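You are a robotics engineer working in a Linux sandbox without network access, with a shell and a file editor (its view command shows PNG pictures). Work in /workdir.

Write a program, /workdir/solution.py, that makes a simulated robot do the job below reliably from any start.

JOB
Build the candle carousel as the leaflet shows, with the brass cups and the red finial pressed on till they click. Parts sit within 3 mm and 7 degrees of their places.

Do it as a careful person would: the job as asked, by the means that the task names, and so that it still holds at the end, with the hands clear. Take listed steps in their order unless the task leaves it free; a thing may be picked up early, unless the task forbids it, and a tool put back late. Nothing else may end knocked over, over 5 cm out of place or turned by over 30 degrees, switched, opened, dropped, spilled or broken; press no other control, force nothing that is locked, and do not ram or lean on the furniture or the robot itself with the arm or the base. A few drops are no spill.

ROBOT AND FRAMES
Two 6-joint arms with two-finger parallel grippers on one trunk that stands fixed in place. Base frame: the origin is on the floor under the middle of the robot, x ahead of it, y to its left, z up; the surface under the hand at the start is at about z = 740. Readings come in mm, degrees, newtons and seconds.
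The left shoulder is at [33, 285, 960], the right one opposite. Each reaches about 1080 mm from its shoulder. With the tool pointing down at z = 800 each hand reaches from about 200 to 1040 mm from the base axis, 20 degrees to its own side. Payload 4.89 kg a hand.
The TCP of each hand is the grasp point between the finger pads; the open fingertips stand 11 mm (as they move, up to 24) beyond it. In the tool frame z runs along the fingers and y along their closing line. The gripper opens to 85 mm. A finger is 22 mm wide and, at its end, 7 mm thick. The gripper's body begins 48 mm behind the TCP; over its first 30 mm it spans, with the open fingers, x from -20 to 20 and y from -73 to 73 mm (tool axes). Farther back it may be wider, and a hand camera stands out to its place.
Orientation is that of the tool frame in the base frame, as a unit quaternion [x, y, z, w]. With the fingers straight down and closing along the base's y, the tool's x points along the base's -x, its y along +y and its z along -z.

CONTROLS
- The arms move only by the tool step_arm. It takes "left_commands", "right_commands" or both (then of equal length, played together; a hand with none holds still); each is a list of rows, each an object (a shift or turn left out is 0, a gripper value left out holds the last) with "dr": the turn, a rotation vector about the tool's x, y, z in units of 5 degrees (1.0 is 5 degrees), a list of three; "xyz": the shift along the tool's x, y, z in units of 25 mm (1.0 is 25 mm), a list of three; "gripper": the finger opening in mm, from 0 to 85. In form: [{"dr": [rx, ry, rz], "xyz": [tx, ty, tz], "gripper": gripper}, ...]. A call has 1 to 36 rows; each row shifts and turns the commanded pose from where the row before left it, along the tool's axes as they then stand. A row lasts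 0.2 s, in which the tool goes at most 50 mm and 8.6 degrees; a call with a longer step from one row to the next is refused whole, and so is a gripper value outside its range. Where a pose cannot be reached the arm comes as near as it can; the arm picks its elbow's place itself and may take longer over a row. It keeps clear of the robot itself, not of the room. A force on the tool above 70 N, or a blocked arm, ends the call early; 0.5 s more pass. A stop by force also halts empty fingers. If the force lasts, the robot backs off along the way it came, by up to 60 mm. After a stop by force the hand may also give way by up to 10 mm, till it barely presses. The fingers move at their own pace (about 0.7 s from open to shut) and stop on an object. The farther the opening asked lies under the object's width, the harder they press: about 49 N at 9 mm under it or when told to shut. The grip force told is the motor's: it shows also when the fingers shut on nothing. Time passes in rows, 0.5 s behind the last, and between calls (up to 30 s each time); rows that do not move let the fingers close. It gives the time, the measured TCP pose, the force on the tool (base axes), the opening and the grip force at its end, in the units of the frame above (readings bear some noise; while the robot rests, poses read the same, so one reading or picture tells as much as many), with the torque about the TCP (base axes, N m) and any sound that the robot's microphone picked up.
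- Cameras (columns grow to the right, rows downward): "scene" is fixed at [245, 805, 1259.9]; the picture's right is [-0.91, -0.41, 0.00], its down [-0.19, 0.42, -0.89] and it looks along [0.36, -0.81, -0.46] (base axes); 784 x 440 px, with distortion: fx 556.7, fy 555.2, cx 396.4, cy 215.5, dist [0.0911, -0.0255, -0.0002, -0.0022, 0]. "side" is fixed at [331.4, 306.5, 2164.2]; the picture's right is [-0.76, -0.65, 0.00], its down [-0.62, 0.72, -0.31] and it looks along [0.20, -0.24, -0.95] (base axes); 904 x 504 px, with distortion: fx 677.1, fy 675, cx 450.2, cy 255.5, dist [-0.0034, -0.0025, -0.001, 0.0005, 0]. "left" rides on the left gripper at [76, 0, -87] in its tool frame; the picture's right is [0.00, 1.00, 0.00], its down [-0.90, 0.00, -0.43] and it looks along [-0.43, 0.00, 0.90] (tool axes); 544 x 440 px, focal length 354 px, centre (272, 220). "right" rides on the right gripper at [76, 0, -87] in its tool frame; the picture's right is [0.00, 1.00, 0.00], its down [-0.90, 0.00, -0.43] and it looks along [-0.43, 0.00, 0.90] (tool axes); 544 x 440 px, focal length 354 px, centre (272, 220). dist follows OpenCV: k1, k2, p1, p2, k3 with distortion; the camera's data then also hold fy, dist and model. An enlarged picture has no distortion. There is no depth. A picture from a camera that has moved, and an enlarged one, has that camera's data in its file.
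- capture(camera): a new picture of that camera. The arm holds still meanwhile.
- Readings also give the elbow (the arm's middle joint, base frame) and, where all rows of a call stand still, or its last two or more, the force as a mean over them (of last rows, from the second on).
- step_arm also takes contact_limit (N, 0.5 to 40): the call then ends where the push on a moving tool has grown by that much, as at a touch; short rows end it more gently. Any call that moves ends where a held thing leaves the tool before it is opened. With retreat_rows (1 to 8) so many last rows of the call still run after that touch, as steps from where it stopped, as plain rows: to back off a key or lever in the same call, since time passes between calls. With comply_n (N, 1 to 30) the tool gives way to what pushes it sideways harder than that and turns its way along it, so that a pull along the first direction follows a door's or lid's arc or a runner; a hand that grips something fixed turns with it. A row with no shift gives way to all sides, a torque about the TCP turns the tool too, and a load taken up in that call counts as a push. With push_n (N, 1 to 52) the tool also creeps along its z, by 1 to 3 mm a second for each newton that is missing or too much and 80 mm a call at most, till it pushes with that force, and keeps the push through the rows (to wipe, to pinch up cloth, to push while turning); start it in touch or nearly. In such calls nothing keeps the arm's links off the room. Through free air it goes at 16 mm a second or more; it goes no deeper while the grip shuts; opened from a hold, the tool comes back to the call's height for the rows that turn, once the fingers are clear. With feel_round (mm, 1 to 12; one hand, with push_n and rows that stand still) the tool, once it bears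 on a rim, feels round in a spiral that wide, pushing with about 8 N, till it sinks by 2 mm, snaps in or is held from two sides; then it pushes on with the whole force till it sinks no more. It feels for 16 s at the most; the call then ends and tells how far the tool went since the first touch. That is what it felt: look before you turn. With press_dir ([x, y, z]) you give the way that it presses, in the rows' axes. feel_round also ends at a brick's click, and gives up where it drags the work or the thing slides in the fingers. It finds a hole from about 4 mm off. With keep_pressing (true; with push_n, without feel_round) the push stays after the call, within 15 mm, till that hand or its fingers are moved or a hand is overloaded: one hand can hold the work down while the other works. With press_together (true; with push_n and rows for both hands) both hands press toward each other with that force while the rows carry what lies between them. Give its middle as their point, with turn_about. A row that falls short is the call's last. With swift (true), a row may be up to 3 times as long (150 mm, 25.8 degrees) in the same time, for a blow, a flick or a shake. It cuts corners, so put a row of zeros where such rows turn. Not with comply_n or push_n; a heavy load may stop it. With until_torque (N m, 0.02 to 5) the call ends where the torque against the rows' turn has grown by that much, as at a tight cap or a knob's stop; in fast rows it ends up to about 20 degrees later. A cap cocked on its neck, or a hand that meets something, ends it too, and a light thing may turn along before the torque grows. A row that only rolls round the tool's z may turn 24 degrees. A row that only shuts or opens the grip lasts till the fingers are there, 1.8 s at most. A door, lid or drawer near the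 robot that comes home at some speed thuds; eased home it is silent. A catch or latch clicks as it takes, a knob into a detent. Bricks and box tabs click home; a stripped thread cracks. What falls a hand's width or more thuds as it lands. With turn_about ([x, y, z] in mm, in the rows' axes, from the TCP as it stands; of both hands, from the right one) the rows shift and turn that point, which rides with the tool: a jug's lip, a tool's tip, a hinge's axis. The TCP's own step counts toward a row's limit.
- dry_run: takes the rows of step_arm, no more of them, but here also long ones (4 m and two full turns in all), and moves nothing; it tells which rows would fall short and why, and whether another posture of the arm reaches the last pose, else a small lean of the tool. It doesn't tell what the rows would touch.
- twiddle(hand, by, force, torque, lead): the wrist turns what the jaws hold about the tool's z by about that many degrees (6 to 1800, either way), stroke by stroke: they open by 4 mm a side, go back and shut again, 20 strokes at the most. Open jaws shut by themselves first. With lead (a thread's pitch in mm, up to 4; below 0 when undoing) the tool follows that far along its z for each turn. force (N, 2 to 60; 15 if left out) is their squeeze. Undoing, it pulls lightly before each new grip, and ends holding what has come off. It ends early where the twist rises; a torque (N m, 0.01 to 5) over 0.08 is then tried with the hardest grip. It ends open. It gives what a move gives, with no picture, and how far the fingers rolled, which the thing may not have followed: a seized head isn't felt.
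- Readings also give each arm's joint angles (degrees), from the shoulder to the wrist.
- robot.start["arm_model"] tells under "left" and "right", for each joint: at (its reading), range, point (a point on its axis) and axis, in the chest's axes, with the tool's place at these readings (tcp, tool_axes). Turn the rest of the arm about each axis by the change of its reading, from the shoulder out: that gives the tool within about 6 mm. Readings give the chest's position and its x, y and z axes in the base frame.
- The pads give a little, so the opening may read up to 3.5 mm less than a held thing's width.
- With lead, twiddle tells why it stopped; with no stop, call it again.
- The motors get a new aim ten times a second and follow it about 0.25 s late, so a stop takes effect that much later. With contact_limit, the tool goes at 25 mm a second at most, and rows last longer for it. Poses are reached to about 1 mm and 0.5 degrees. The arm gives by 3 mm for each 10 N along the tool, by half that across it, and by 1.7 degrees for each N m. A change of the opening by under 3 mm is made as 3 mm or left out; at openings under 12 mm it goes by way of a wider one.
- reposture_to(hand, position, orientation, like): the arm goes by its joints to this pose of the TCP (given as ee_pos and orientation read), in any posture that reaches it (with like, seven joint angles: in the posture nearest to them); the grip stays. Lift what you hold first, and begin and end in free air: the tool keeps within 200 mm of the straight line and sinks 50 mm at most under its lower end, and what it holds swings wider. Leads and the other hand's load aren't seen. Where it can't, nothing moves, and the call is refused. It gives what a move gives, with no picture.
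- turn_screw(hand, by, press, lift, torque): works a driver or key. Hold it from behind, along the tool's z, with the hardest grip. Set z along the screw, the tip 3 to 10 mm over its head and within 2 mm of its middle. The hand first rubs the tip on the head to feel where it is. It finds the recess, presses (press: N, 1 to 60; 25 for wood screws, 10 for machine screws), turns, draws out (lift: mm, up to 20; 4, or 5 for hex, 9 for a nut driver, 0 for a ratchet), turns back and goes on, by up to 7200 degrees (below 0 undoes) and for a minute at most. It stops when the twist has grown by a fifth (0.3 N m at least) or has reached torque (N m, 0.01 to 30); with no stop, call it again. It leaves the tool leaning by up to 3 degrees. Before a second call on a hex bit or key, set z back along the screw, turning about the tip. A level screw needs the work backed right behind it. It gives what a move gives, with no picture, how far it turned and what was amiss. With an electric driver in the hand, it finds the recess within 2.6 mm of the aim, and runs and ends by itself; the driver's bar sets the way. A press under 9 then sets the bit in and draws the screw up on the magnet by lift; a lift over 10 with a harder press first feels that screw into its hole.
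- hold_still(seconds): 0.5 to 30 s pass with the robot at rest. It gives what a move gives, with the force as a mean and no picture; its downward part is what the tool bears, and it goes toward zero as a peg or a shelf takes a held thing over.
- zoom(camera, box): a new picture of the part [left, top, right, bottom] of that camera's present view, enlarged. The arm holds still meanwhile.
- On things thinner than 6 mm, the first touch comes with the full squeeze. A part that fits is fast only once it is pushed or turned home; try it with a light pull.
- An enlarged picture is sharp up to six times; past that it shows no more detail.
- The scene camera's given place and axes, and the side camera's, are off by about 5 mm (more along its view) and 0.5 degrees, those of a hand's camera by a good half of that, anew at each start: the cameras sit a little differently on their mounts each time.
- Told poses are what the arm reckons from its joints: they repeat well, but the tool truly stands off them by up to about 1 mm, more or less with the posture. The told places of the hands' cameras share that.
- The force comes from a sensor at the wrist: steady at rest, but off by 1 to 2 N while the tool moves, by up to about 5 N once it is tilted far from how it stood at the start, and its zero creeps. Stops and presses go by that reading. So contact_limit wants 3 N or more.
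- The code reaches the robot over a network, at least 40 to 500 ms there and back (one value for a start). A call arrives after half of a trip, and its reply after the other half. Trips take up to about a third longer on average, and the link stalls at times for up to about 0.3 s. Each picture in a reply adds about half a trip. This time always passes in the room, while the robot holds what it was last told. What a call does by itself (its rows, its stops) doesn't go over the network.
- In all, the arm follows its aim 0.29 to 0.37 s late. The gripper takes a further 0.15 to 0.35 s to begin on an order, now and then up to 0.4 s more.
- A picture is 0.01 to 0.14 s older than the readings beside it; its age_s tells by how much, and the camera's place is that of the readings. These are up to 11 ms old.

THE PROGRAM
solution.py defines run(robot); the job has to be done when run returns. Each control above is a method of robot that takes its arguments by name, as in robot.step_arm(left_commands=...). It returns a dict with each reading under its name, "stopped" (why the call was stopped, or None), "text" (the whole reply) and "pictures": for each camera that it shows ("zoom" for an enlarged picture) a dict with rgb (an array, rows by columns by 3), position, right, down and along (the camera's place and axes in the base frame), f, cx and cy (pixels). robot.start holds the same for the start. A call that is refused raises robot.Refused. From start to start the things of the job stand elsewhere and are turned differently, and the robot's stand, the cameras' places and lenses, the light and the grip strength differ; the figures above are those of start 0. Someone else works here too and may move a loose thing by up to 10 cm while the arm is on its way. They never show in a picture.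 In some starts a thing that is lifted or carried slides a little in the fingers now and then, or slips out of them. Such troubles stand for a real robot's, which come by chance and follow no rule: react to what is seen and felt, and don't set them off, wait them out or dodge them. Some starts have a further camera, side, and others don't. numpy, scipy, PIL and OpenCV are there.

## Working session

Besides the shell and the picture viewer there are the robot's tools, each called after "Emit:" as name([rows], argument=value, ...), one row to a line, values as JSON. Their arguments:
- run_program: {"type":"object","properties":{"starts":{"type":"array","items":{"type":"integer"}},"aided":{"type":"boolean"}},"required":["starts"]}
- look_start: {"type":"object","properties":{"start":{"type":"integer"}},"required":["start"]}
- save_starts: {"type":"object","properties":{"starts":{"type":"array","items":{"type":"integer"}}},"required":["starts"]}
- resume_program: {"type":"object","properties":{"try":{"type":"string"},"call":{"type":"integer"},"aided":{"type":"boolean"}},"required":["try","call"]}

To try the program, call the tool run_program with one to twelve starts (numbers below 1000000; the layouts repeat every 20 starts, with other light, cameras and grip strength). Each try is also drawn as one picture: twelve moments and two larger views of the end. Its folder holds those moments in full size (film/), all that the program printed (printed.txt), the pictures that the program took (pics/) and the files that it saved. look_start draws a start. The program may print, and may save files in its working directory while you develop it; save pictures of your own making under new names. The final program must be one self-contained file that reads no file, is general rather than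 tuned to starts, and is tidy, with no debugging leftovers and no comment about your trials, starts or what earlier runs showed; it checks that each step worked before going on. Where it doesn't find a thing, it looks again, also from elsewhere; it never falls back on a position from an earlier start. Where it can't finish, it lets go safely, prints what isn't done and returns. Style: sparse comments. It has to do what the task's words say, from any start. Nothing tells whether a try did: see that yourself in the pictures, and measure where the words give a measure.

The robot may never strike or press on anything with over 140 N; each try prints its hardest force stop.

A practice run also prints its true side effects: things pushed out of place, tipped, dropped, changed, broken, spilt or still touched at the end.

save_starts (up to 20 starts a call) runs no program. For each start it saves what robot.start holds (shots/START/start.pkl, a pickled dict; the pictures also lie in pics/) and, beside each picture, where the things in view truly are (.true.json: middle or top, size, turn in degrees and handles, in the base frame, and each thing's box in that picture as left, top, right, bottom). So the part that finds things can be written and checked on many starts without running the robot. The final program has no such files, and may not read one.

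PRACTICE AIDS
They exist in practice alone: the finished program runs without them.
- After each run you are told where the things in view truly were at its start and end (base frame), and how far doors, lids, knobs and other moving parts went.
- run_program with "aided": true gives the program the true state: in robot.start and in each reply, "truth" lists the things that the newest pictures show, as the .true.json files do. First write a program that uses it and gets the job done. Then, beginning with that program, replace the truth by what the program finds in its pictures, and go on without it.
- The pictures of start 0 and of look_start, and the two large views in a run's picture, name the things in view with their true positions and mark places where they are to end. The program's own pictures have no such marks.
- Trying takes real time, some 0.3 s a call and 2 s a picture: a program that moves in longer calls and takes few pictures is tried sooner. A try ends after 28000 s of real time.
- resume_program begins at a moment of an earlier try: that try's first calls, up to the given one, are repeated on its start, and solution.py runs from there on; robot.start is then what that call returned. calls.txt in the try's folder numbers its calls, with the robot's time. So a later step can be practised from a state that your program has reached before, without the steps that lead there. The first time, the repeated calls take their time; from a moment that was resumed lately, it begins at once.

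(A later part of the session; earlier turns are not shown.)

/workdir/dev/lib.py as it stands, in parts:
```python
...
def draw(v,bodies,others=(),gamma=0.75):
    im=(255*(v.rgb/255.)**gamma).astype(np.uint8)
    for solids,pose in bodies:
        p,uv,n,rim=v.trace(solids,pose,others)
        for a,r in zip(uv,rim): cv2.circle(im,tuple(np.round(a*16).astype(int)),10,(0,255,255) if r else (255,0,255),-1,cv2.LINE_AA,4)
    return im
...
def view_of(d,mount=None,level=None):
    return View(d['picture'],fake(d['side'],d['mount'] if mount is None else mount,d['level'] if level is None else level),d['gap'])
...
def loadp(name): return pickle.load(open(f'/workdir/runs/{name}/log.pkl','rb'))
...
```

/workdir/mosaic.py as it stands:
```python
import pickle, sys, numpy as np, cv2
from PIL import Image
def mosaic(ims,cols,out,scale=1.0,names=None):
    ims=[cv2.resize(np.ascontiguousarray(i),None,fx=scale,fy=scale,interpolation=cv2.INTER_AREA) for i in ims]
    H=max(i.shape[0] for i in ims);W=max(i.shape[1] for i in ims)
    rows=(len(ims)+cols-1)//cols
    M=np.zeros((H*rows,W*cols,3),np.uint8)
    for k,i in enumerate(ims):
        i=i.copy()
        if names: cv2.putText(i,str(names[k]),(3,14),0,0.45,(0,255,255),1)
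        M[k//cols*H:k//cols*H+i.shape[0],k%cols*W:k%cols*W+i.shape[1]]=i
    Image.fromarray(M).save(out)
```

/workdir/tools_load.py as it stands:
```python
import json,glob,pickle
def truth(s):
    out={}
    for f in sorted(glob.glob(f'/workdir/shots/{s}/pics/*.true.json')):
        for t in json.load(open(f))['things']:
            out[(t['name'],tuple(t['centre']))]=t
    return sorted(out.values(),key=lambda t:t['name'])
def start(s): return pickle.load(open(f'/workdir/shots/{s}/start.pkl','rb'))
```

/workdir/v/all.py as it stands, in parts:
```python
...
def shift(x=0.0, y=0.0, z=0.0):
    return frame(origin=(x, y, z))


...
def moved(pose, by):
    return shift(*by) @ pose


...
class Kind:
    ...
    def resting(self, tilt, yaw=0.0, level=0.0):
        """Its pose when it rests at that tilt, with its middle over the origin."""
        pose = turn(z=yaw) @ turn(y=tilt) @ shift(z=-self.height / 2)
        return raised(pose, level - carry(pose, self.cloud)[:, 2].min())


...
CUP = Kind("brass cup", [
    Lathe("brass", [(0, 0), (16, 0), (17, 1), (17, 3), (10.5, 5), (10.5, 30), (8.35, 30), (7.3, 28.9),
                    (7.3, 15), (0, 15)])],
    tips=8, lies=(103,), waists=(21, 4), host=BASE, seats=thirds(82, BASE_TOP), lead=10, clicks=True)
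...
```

Emit:
run_program(starts=[111,112], aided=true)

```text
start 111: the program ran to its end; ended at 1993 s after 679 calls; force stops 0; side effects: none; picture: runs/012_start111/film.png
truly, at the start (base frame, mm): carousel base middle [578.0, 209.0, 769.0], turned -96.0 degrees; steel bearing middle [789.0, 131.0, 746.0], turned 113.0 degrees; white turntable middle [580.0, 427.0, 762.0], turned 106.0 degrees; wooden fir tree middle [729.0, 298.0, 767.0], turned -154.0 degrees; wooden fir tree middle [776.0, 383.0, 767.0], turned 2.0 degrees; wooden fir tree middle [850.0, 374.0, 767.0], turned 91.0 degrees; turned column middle [864.0, 291.0, 817.0], turned 72.0 degrees; fan wheel middle [739.0, -132.0, 757.0], turned -70.0 degrees; small red candle middle [581.0, 23.0, 781.0], turned 85.0 degrees; small red candle middle [577.0, -21.0, 781.0], turned 85.0 degrees; small red candle middle [572.0, -66.0, 781.0], turned 85.0 degrees; red finial middle [677.0, 28.0, 751.0], turned -55.0 degrees; brass candle cup middle [839.0, 215.0, 755.0], turned 123.0 degrees; brass candle cup middle [845.0, 127.0, 755.0], turned -64.0 degrees; brass candle cup middle [808.0, 65.0, 755.0], turned 168.0 degrees; candle block middle [577.0, -21.0, 751.0], turned 85.0 degrees
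truly, at the end (base frame, mm): carousel base middle [577.0, 209.0, 769.0], turned -96.0 degrees; white turntable middle [577.0, 210.0, 795.0], turned 25.0 degrees; wooden fir tree middle [597.0, 239.0, 808.0], turned -114.0 degrees; wooden fir tree middle [541.0, 213.0, 808.0], turned -18.0 degrees; wooden fir tree middle [592.0, 177.0, 808.0], turned 90.0 degrees; turned column middle [577.0, 210.0, 880.0], turned -51.0 degrees; fan wheel middle [577.0, 210.0, 930.0], turned -35.0 degrees; small red candle middle [528.0, 143.0, 811.0], turned 92.0 degrees; small red candle middle [544.0, 284.0, 811.0], turned 79.0 degrees; small red candle middle [658.0, 200.0, 811.0], turned 79.0 degrees; red finial middle [577.0, 210.0, 965.0], turned 76.0 degrees; brass candle cup middle [528.0, 143.0, 776.0], turned 133.0 degrees; brass candle cup middle [658.0, 200.0, 776.0], turned -56.0 degrees; brass candle cup middle [544.0, 284.0, 776.0], turned 151.0 degrees; clock head middle [620.0, 595.0, 783.0], turned -90.0 degrees; slotted block middle [620.0, 595.0, 748.0], turned 90.0 degrees
#81 turntable is not where it was; #178 TESTDROP tree from [637. 163. 142.]; #410 TESTDROP column from [840. 282. 136.]; #536 TESTDROP finial from [702.  11.  35.]; #609 TESTDROP finial from [739. -10.  45.]; VERDICT 14 [1.5 0.  1. ]

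start 112: the program ran to its end; ended at 3751 s after 984 calls; force stops 0; side effects: none; picture: runs/012_start112/film.png
truly, at the start (base frame, mm): carousel base middle [485.0, 49.0, 769.0], turned -170.0 degrees; steel bearing middle [716.0, 117.0, 746.0], turned 7.0 degrees; white turntable middle [485.0, 254.0, 762.0], turned 68.0 degrees; wooden fir tree middle [801.0, 233.0, 767.0], turned -23.0 degrees; wooden fir tree middle [685.0, 243.0, 767.0], turned -36.0 degrees; wooden fir tree middle [740.0, 179.0, 767.0], turned 65.0 degrees; turned column middle [768.0, 107.0, 817.0], turned 104.0 degrees; fan wheel middle [745.0, -367.0, 757.0], turned 173.0 degrees; small red candle middle [582.0, -136.0, 781.0], turned 70.0 degrees; small red candle middle [567.0, -178.0, 781.0], turned 70.0 degrees; small red candle middle [551.0, -220.0, 781.0], turned 70.0 degrees; red finial middle [816.0, -68.0, 751.0], turned -143.0 degrees; brass candle cup middle [732.0, -10.0, 755.0], turned 81.0 degrees; brass candle cup middle [671.0, 5.0, 755.0], turned 59.0 degrees; brass candle cup middle [757.0, -126.0, 755.0], turned 83.0 degrees; candle block middle [567.0, -178.0, 751.0], turned 70.0 degrees
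truly, at the end (base frame, mm): carousel base middle [485.0, 49.0, 769.0], turned -170.0 degrees; white turntable middle [485.0, 49.0, 795.0], turned 72.0 degrees; wooden fir tree middle [457.0, 25.0, 808.0], turned -15.0 degrees; wooden fir tree middle [519.0, 38.0, 810.0], turned -40.0 degrees; wooden fir tree middle [477.0, 85.0, 808.0], turned 30.0 degrees; turned column middle [768.0, 107.0, 817.0], turned 104.0 degrees; fan wheel middle [745.0, -367.0, 757.0], turned 173.0 degrees; small red candle middle [582.0, -136.0, 781.0], turned 70.0 degrees; small red candle middle [567.0, -178.0, 781.0], turned 70.0 degrees; small red candle middle [551.0, -220.0, 781.0], turned 70.0 degrees; red finial middle [816.0, -68.0, 751.0], turned -143.0 degrees; brass candle cup middle [732.0, -10.0, 755.0], turned 81.0 degrees; brass candle cup middle [455.0, 56.0, 795.0], turned 96.0 degrees; brass candle cup middle [548.0, 102.0, 776.0], turned 107.0 degrees; clock head middle [570.0, 445.0, 783.0], turned -90.0 degrees; brass bridge middle [590.0, 545.0, 745.0], turned -180.0 degrees
#103 TESTDROP turntable from [485. 253. 109.]; #159 TESTDROP tree from [685. 242. 142.]; #207 TESTDROP tree from [676. 240. 135.]; #305 tree is not where it was; #347 TESTDROP tree from [614. 277.  42.]; #419 brass cup is not where it was; #469 brass cup is not where it was; #550 TESTDROP brass cup from [446.  58. 123.]; #578 there is no room to grip brass cup; #608 there is no room to grip brass cup; #643 there is no room to grip brass cup; #686 there is no room to grip brass cup; #721 there is no room to grip brass cup; #757 there is no room to grip brass cup; #792 there is no room to grip brass cup; #828 there is no room to grip brass cup; #863 there is no room to grip brass cup; #906 there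 is no room to grip brass cup; #941 there is no room to grip brass cup; #977 there is no room to grip brass cup; #980 Not in place: 2 x brass cup; #980 Not in place: 3 x candle; #980 Not in place: 1 x column; #980 Not in place: 1 x fan wheel; #980 Not in place: 1 x finial; VERDICT 14 [520.2  88.   13. ]
```

```bash
cd /workdir; grep -v "^  \|find " runs/012_start111/log.txt | cut -c1-200 | grep -v "inspect\|hold\|press"; tail -1 runs/012_start111/log.txt
```

```text
#35 calibrated right level=739.57 mount=[-0.27 -0.29  1.32] [-0.05 -0.51  0.4 ] s=0.76
#56 calibrated left level=739.57 mount=[-2.81  0.72  5.97] [-0.11 -0.27  0.07] s=0.87
#56 take bearing left tilt=0 pitch=0 lean=0 twist=6 width=22 gap=38
#77 take turntable left tilt=0 pitch=0 lean=0 twist=0 width=22 gap=38
#81 TROUBLE Looking again: the turntable is not where it was
#103 study turntable [654. 416.  22.] 0 -> True [654. 416.  22.] 0 s=[0.8, 0.84, 0.85] | true-est [0.8 0.6 0.2] tilt 0
#103 take turntable left tilt=0 pitch=0 lean=0 twist=2 width=22 gap=38
#123 take tree left tilt=0 pitch=0 lean=0 twist=4 width=27 gap=43
#145 take tree left tilt=0 pitch=0 lean=0 twist=6 width=27 gap=43
#167 take tree left tilt=0 pitch=0 lean=0 twist=43 width=27 gap=43
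#178 TROUBLE Looking again: TESTDROP tree from [637. 163. 142.]
#201 study tree [645. 172.  48.] 0 -> True [645. 171.  48.] 0 s=[0.86, 0.84, 0.8] | true-est [-0.   0.5 -0.1] tilt 0
#201 take tree left tilt=0 pitch=15 lean=15 twist=37 width=27 gap=43
#211 set_down
#222 review [] twist 2.2 84 81 75 84 87 86 90 86 81 85 83 85 81 79 77 84 83 81
#222 take tree left tilt=0 pitch=0 lean=0 twist=7 width=27 gap=43
#245 take brass cup left tilt=0 pitch=0 lean=0 twist=1 width=21 gap=37
#274 take brass cup left tilt=0 pitch=0 lean=0 twist=6 width=21 gap=37
#299 take brass cup left tilt=0 pitch=0 lean=0 twist=24 width=21 gap=37
#324 take candle right tilt=0 pitch=0 lean=0 twist=28 width=14 gap=30
#347 take candle right tilt=0 pitch=0 lean=0 twist=28 width=14 gap=30
#369 take candle left tilt=0 pitch=0 lean=0 twist=1 width=14 gap=30
#399 review [] twist 1.4 87 79 72 83 83 86 84 87 89 86 92 80 79 83 84 82 82 88 92 91 93 88 74 83 84 79 80 92 91 88
#399 take column left tilt=0 pitch=0 lean=0 twist=7 width=8 gap=24
#410 TROUBLE Looking again: TESTDROP column from [840. 282. 136.]
#425 fallen: turned column [885. 402.  13.] tilt 91 yaw 122.0
#432 study column [885. 401.  12.] 92 -> True [885. 401.  13.] 92 s=[0.9, 0.87, 0.9] | true-est [-0.1  0.8  0.5] tilt 91
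#439 review [] twist 1.4 84 81 71 83 88 82 82 91 92 88 92 84 79 83 83 83 80 84 91 91 93 89 74 82 81 79 80 88 89 89
#439 take column left tilt=92 pitch=85 lean=7 twist=21 width=8 gap=24
#448 set_down
#453 take column left tilt=91 pitch=58 lean=33 twist=160 width=15 gap=31
#463 set_down
#469 take column left tilt=0 pitch=0 lean=0 twist=6 width=7 gap=23
#491 take fan wheel right tilt=0 pitch=0 lean=0 twist=15 width=26 gap=42
#524 review [] twist 1.1 89 81 82 85 83 80 73 89 89 0 89 82 97 88 75 82 81 79 74 0 91 84 81 83 93 89 74 82 0 80 83 89 81 88 88 81
#524 take finial left tilt=87 pitch=115 lean=28 twist=34 width=20 gap=36
#534 set_down
#536 TROUBLE Looking again: TESTDROP finial from [702.  11.  35.]
#557 study finial [702.  36.  10.] 88 -> True [702.  38.  10.] 88 s=[0.97, 0.92, 0.96] | true-est [ 0.1 -0.2  1.3] tilt 88
#565 review [] twist 1.0 87 82 78 82 83 78 86 81 88 0 91 82 97 89 76 78 79 78 66 0 90 87 80 84 95 89 76 83 0 80 79 89 80 88 86 81
#565 take finial left tilt=88 pitch=115 lean=27 twist=18 width=20 gap=36
#575 set_down
#581 take finial right tilt=88 pitch=58 lean=30 twist=39 width=20 gap=36
#593 set_down
#598 take finial right tilt=0 pitch=0 lean=0 twist=4 width=20 gap=36
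#609 TROUBLE Looking again: TESTDROP finial from [739. -10.  45.]
#631 study finial [734.  -9.  18.] 0 -> True [736.  -7.  17.] 1 s=[0.87, 0.9, 0.8] | true-est [ 0.   1.4 -0.3] tilt 0
#638 review [] twist 1.0 90 82 80 84 86 84 83 84 87 0 89 82 97 87 78 81 80 78 70 0 88 87 79 84 94 90 76 80 0 79 82 86 83 86 86 80
#638 take finial right tilt=1 pitch=0 lean=1 twist=5 width=20 gap=36
#674 review [] twist 1.1 87 84 85 84 83 77 0 83 88 0 87 81 95 87 72 79 79 78 75 0 90 82 78 84 94 88 76 80 0 78 83 86 88 89 82 82
#675 end bearing [0. 0. 0.] tilt 0 yaw 0
#675 end turntable [0. 1. 0.] tilt 0 yaw 1
#675 end tree [-1.2  0.9  0. ] tilt 0 yaw 0
#675 end tree [-0.2  0.2  0. ] tilt 0 yaw 0
#675 end tree [0.4 0.9 0. ] tilt 0 yaw 0
#675 end column [0. 1. 0.] tilt 0 yaw 0
#675 end fan wheel [0. 1. 0.] tilt 0 yaw 1
#675 end candle [-0.8  0.3  0. ] tilt 0 yaw 0
#675 end candle [0.4 0.1 0. ] tilt 0 yaw 0
#675 end candle [-0.6 -0.4  0. ] tilt 0 yaw 0
#675 end finial [ 0.  1. -1.] tilt 0 yaw 0
#675 end brass cup [-0.8  0.3  0. ] tilt 0 yaw 0
#675 end brass cup [-0.6 -0.4  0. ] tilt 0 yaw 0
#675 end brass cup [0.4 0.1 0. ] tilt 0 yaw 0
cpu 582 pictures 222
cpu 582 pictures 222
```

```bash
cd /workdir; grep -v "^  \|find " runs/012_start112/log.txt | cut -c1-200 | grep -v "inspect\|hold\|press" | head -90; tail -1 runs/012_start112/log.txt
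```

```text
#37 calibrated right level=740.25 mount=[ 0.01 -0.85  2.79] [-0.02 -0.04 -0.06] s=0.89
#58 calibrated left level=739.92 mount=[1.3  0.9  1.39] [ 0.08  0.13 -0.16] s=0.90
#58 take bearing left tilt=0 pitch=15 lean=15 twist=7 width=22 gap=38
#67 set_down
#72 take bearing left tilt=0 pitch=0 lean=0 twist=7 width=22 gap=38
#92 take turntable left tilt=0 pitch=0 lean=0 twist=2 width=22 gap=38
#103 TROUBLE Looking again: TESTDROP turntable from [485. 253. 109.]
#126 study turntable [486. 253.  22.] 0 -> True [486. 253.  22.] 0 s=[0.8, 0.83, 0.87] | true-est [-0.2  1.1 -0.3] tilt 0
#126 take turntable left tilt=0 pitch=0 lean=0 twist=0 width=22 gap=38
#148 take tree left tilt=0 pitch=0 lean=0 twist=1 width=27 gap=43
#159 TROUBLE Looking again: TESTDROP tree from [685. 242. 142.]
#182 study tree [675. 239.  27.] 0 -> True [676. 239.  27.] 0 s=[0.82, 0.83, 0.83] | true-est [ 0.4  0.6 -0.2] tilt 0
#189 study tree [800. 232.  28.] 0 -> True [801. 232.  27.] 0 s=[0.85, 0.84, 0.86] | true-est [ 0.2  1.1 -0.1] tilt 0
#196 study tree [740. 178.  27.] 0 -> True [740. 178.  27.] 0 s=[0.86, 0.89, 0.81] | true-est [ 0.1  0.9 -0.1] tilt 0
#196 take tree left tilt=0 pitch=0 lean=0 twist=6 width=27 gap=43
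#207 TROUBLE Looking again: TESTDROP tree from [676. 240. 135.]
#222 fallen: wooden fir tree [679. 198.  12.] tilt 102 yaw 35.0
#230 study tree [801. 232.  27.] 0 -> True [801. 232.  27.] 0 s=[0.85, 0.88, 0.83] | true-est [ 0.1  1.1 -0.1] tilt 0
#237 study tree [678. 197.  12.] 102 -> True [679. 196.  12.] 102 s=[0.89, 0.9, 0.82] | true-est [0.4 1.6 0.4] tilt 102
#244 study tree [740. 179.  28.] 0 -> True [740. 178.  27.] 0 s=[0.86, 0.87, 0.83] | true-est [ 0.3  0.6 -0.3] tilt 0
#244 take tree left tilt=0 pitch=0 lean=0 twist=12 width=27 gap=43
#266 take tree left tilt=0 pitch=0 lean=0 twist=6 width=27 gap=43
#288 take tree left tilt=102 pitch=85 lean=17 twist=44 width=27 gap=43
#297 set_down
#302 take tree left tilt=90 pitch=58 lean=32 twist=152 width=27 gap=43
#305 TROUBLE Looking again: the tree is not where it was
#321 fallen: wooden fir tree [653. 260.  12.] tilt 102 yaw 58.0
#329 study tree [653. 259.  12.] 102 -> True [653. 259.  12.] 102 s=[0.85, 0.9, 0.8] | true-est [-0.1  1.2  0.4] tilt 102
#336 review [] twist 0.8 87 84 82 86 91 86 92 90 83 87 89 87 93 90 85 86 85 85
#336 take tree left tilt=102 pitch=58 lean=44 twist=152 width=27 gap=43
#345 set_down
#347 TROUBLE Looking again: TESTDROP tree from [614. 277.  42.]
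#363 fallen: wooden fir tree [619. 186.  12.] tilt 102 yaw 93.0
#371 study tree [619. 186.  12.] 102 -> True [619. 185.  12.] 102 s=[0.87, 0.88, 0.87] | true-est [-0.1  0.6  0.4] tilt 102
#378 review [] twist 0.7 94 91 84 87 90 87 93 89 83 87 89 85 95 92 86 87 88 85
#378 take tree left tilt=102 pitch=58 lean=44 twist=138 width=27 gap=43
#388 set_down
#394 take tree left tilt=0 pitch=0 lean=0 twist=6 width=27 gap=43
#416 take brass cup left tilt=103 pitch=58 lean=45 twist=46 width=21 gap=37
#419 TROUBLE Looking again: the brass cup is not where it was
#441 study brass cup [672.   4.  16.] 0 -> True [672.   5.  15.] 0 s=[0.84, 0.79, 0.79] | true-est [-0.6  0.3  0.2] tilt 0
#448 study brass cup [732. -11.  15.] 0 -> True [732. -10.  15.] 0 s=[0.86, 0.79, 0.83] | true-est [ 0.1 -0.3 -0.1] tilt 0
#455 study brass cup [ 757. -126.   16.] 0 -> True [ 757. -125.   15.] 0 s=[0.85, 0.8, 0.78] | true-est [ 0.4 -0.6 -0.1] tilt 0
#462 review [] twist 1.6 83 84 76 88 89 89 88 91 88 80 86 81 86 84 94 89 80 87 84 85 84
#462 take brass cup left tilt=0 pitch=0 lean=0 twist=0 width=21 gap=37
#469 TROUBLE Looking again: the brass cup is not where it was
#490 study brass cup [731.  37.  15.] 0 -> True [732.  37.  15.] 0 s=[0.86, 0.81, 0.84] | true-est [0.3 0.2 0.1] tilt 0
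#497 study brass cup [732. -10.  15.] 0 -> True [732. -10.  15.] 0 s=[0.87, 0.78, 0.81] | true-est [ 0.  -0.3 -0. ] tilt 0
#504 study brass cup [ 757. -125.   15.] 0 -> True [ 757. -125.   15.] 0 s=[0.86, 0.85, 0.78] | true-est [ 0.4 -0.6  0. ] tilt 0
#511 review [] twist 1.7 86 86 75 87 89 90 89 92 87 79 86 81 87 85 93 88 78 85 84 85 84
#511 take brass cup right tilt=0 pitch=0 lean=0 twist=5 width=21 gap=37
#536 take brass cup left tilt=0 pitch=0 lean=0 twist=50 width=21 gap=37
#550 TROUBLE Looking again: TESTDROP brass cup from [446.  58. 123.]
#571 study brass cup [732. -11.  15.] 0 -> True [732. -10.  15.] 0 s=[0.89, 0.81, 0.8] | true-est [ 0.  -0.2  0.1] tilt 0
#578 study brass cup [455.  55.  56.] 0 -> True [455.  56.  55.] 2 s=[0.88, 0.86, 0.86] | true-est [-0.1  0.3 -0.2] tilt 2
#578 TROUBLE Looking again: there is no room to grip the brass cup
#601 study brass cup [732. -11.  15.] 0 -> True [732. -11.  15.] 0 s=[0.86, 0.86, 0.82] | true-est [ 0.2  1.  -0.1] tilt 0
#608 study brass cup [455.  55.  56.] 0 -> True [455.  55.  55.] 2 s=[0.85, 0.9, 0.91] | true-est [-0.   1.3  0.2] tilt 2
#608 TROUBLE Looking again: there is no room to grip the brass cup
#629 study brass cup [732. -11.  16.] 0 -> True [732. -10.  15.] 0 s=[0.85, 0.8, 0.85] | true-est [ 0.2 -0.4  0.3] tilt 0
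#636 study brass cup [455.  54.  56.] 0 -> True [455.  56.  55.] 2 s=[0.86, 0.81, 0.86] | true-est [-0.   0.2 -0.5] tilt 2
#643 review [] twist 2.3 87 81 68 70 85 83 85 89 88 66 70 81 83 84 94 89 73 79 83 81 84
#643 TROUBLE Looking again: there is no room to grip the brass cup
#665 study brass cup [731.  -9.  15.] 0 -> True [732. -11.  15.] 0 s=[0.88, 0.84, 0.85] | true-est [-0.1  1.   0.1] tilt 0
#672 study brass cup [571. 824.  14.] 103 -> False [575. 818.  16.] 86 s=[0.29, 0.33, 0.39] | true-est [ -27.1 -716.2   20.3] tilt 0
#679 study brass cup [455.  55.  56.] 0 -> True [455.  55.  55.] 2 s=[0.89, 0.89, 0.92] | true-est [-0.1  1.3  0.1] tilt 2
#686 review [] twist 3.2 95 84 74 78 83 84 83 91 89 64 71 91 82 82 93 90 71 73 83 81 85
#686 TROUBLE Looking again: there is no room to grip the brass cup
#707 study brass cup [732. -11.  16.] 0 -> True [732. -10.  15.] 0 s=[0.83, 0.81, 0.8] | true-est [ 0.1 -0.4  0. ] tilt 0
#714 study brass cup [455.  55.  56.] 0 -> True [455.  56.  55.] 2 s=[0.86, 0.84, 0.9] | true-est [-0.1  0.2 -0.2] tilt 2
#721 review [] twist 2.4 88 83 67 75 90 86 89 90 86 70 74 82 85 84 91 87 74 81 84 80 83
#721 TROUBLE Looking again: there is no room to grip the brass cup
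#743 study brass cup [732. -10.  15.] 0 -> True [732. -11.  15.] 0 s=[0.84, 0.83, 0.86] | true-est [-0.   0.9 -0. ] tilt 0
#750 study brass cup [455.  55.  56.] 0 -> True [455.  55.  55.] 2 s=[0.9, 0.88, 0.89] | true-est [-0.1  1.4 -0.1] tilt 2
#757 review [] twist 3.0 95 84 75 80 84 83 86 91 89 66 74 90 82 82 93 91 71 76 85 84 85
#757 TROUBLE Looking again: there is no room to grip the brass cup
#778 study brass cup [732. -10.  15.] 0 -> True [732. -10.  15.] 0 s=[0.85, 0.76, 0.82] | true-est [ 0.1 -0.3  0.1] tilt 0
#785 study brass cup [455.  55.  56.] 0 -> True [455.  56.  55.] 2 s=[0.86, 0.83, 0.86] | true-est [-0.1  0.2 -0.4] tilt 2
#792 review [] twist 2.6 84 83 71 79 89 89 86 89 87 71 78 84 86 85 89 87 74 82 86 82 88
#792 TROUBLE Looking again: there is no room to grip the brass cup
#814 study brass cup [732. -11.  16.] 0 -> True [732. -11.  15.] 0 s=[0.81, 0.83, 0.87] | true-est [ 0.1  0.9 -0.2] tilt 0
#821 study brass cup [455.  55.  56.] 0 -> True [455.  55.  55.] 2 s=[0.87, 0.88, 0.89] | true-est [-0.1  1.4 -0.1] tilt 2
#828 review [] twist 2.9 94 85 76 83 82 81 87 91 88 67 77 90 87 83 93 90 76 81 86 84 84
#828 TROUBLE Looking again: there is no room to grip the brass cup
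#849 study brass cup [732. -10.  16.] 0 -> True [732. -10.  15.] 0 s=[0.83, 0.77, 0.82] | true-est [ 0.2 -0.3  0.1] tilt 0
#856 study brass cup [455.  55.  56.] 0 -> True [455.  56.  55.] 2 s=[0.85, 0.82, 0.87] | true-est [-0.1  0.1 -0.3] tilt 2
#863 review [] twist 2.6 80 81 73 81 86 89 86 88 87 74 81 85 86 85 90 88 77 84 84 83 87
#863 TROUBLE Looking again: there is no room to grip the brass cup
#885 study brass cup [731. -10.  15.] 0 -> True [732. -11.  15.] 0 s=[0.87, 0.82, 0.84] | true-est [0.1 1.  0.2] tilt 0
#892 study brass cup [571. 825.  14.] 103 -> False [571. 834.  12.] 104 s=[0.37, 0.33, 0.19] | true-est [ -22.7 -731.6   24.4] tilt 0
cpu 1615 pictures 374
```

View /workdir/runs/012_start112/film.png

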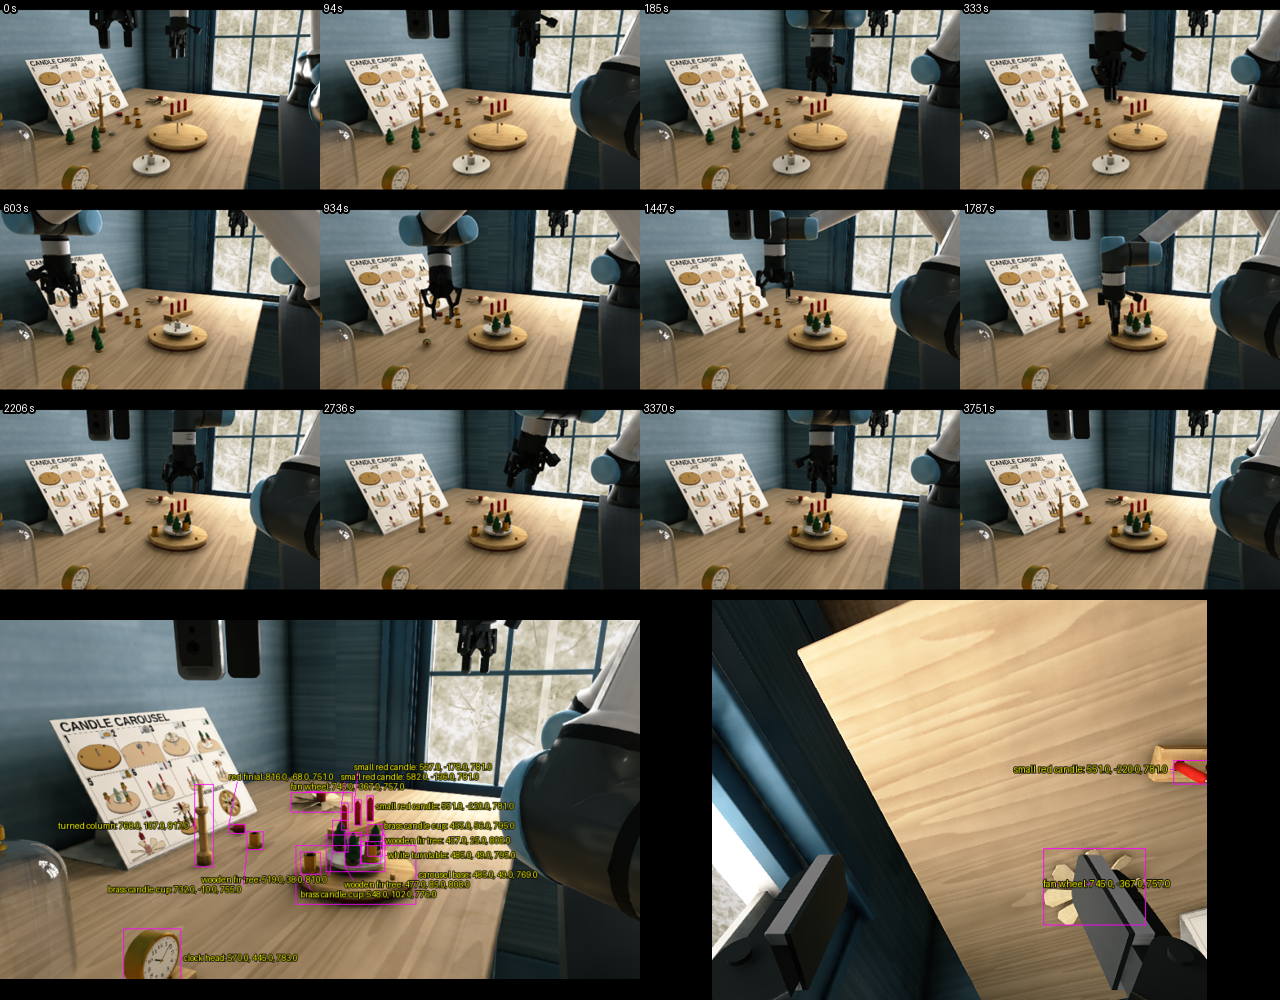

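```bash
cd /workdir; grep " end \|sits" runs/012_start112/log.txt | cut -c1-150; grep "find brass" runs/012_start112/log.txt | cut -c1-200 | head -8; cd dev; cat t_hist.py; python3 t_hist.py 012_start112 "wooden fir tree" 400 700 | head -40
```

```text
#980 end bearing [1. 0. 0.] tilt 0 yaw 0
#980 end turntable [ 0.  0. -2.] tilt 2 yaw 2
#980 end tree [-0.4 -0.9 -1. ] tilt 2 yaw 0
#980 end tree [0.2 1.3 1. ] tilt 2 yaw 0
#980 end tree [-1.7  0.5 -1. ] tilt 2 yaw 0
#980 end column [283.  58. -63.] tilt 0 yaw 0
#980 end fan wheel [ 260. -416. -173.] tilt 0 yaw 13
#980 end candle [  82.8 -104.2  -30. ] tilt 0 yaw 0
#980 end candle [  67.8 -146.2  -30. ] tilt 0 yaw 0
#980 end candle [  51.8 -188.2  -30. ] tilt 0 yaw 0
#980 end finial [ 331. -117. -209.] tilt 88 yaw 0
#980 end brass cup [ 184.2 -111.7  -21. ] tilt 0 yaw 0
#980 end brass cup [ 47.1 -21.   18. ] tilt 2 yaw 0
#980 end brass cup [0.2 0.3 0. ] tilt 0 yaw 0
#17 find brass cup 3/3 [0.70 [ 757 -125    1] 0] [0.77 [671   1   0] 0] [0.73 [732 -14   0] 0] next [0.60 [587 535  17] 103]
#58 find brass cup 3/3 [0.89 [672   4   1] 0] [0.85 [ 757 -126    0] 0] [0.86 [732 -10   1] 0] next [0.60 [722  -2  17] 103]
#118 find brass cup 3/3 [0.90 [671   4   1] 0] [0.84 [732 -10   1] 0] [0.82 [ 756 -125    1] 0] next [0.58 [734   2  17] 103]
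#174 find brass cup 3/3 [0.91 [731 -10   0] 0] [0.81 [671   4   1] 0] [0.85 [ 756 -126    1] 0] next [0.64 [719  -8  17] 103]
#222 find brass cup 3/3 [0.89 [671   4   1] 0] [0.82 [ 756 -126    0] 0] [0.85 [732 -11   1] 0] next [0.55 [ 756 -112   17] 103]
#321 find brass cup 3/3 [0.84 [ 756 -126    1] 0] [0.83 [671   4   1] 0] [0.89 [732 -11   1] 0] next [0.73 [833 578  17] 103]
#363 find brass cup 3/3 [0.84 [671   5   1] 0] [0.75 [569 839  17] 103] [0.83 [731 -10   0] 0] next [0.86 [ 757 -125    0] 0]
#435 find brass cup 3/3 [0.81 [ 757 -126    1] 0] [0.93 [672   4   1] 0] [0.86 [732 -11   0] 0] next [0.62 [662  10  17] 103]
exec(open('/workdir/dev/lib.py').read())
L=loadp(sys.argv[1]); name=sys.argv[2]; a,b=int(sys.argv[3]),int(sys.argv[4]); last=None
for n,ts in L['truth']:
    if a<=n<=b:
        s=sorted((tuple(np.round(np.array(t['centre'])-[0,0,740]).astype(int).tolist()),t['tilt'],t['yaw']) for t in ts if name in t['name'])
        if s and s!=last: print(n,s)
        last=s or last
400 [((439, 291, 27), 0, -20.0), ((458, 26, 68), 0, -14.0), ((479, 85, 68), 0, 29.0)]
401 [((439, 291, 28), 0, -20.0), ((458, 26, 68), 0, -14.0), ((479, 85, 68), 0, 29.0)]
403 [((439, 291, 52), 0, -20.0), ((458, 26, 68), 0, -14.0), ((479, 85, 68), 0, 29.0)]
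404 [((458, 26, 68), 0, -14.0), ((479, 85, 68), 0, 29.0), ((556, 21, 169), 1, -39.0)]
408 [((458, 26, 68), 0, -14.0), ((479, 85, 68), 0, 29.0), ((520, 37, 84), 0, -39.0)]
410 [((458, 26, 69), 1, -13.0), ((479, 85, 69), 1, 29.0), ((520, 37, 68), 0, -39.0)]
411 [((459, 26, 69), 1, -13.0), ((480, 85, 69), 1, 29.0), ((520, 37, 68), 0, -39.0)]
412 [((459, 25, 69), 2, -13.0), ((480, 85, 69), 2, 29.0), ((520, 37, 68), 1, -39.0)]
413 [((459, 25, 70), 2, -13.0), ((479, 85, 70), 2, 30.0), ((520, 38, 68), 1, -39.0)]
414 [((458, 25, 68), 0, -13.0), ((478, 85, 68), 0, 30.0), ((519, 38, 68), 0, -39.0)]
549 [((457, 25, 68), 2, -15.0), ((477, 85, 68), 2, 30.0), ((519, 38, 70), 2, -40.0)]
```

```bash
cd /workdir/dev; cat > /tmp/a.py <<'E'
exec(open('/workdir/dev/lib.py').read())
L=loadp('012_start112'); S=[d for d in L['views'] if d.get('tag')=='survey' and 347<d['n']<=363]
ims=[]
for d in S:
    v=view_of(d); im=draw(v,[(CUP.solids,moved(CUP.resting(103),(569,839,0))),(CUP.solids,shift(757,-125))]); ims.append(im)
cv2.imwrite('/workdir/v/a.png',np.vstack([np.hstack(ims[:3]),np.hstack(ims[3:6])])[...,::-1])
E
python3 /tmp/a.py
```

```text
(no output)
```

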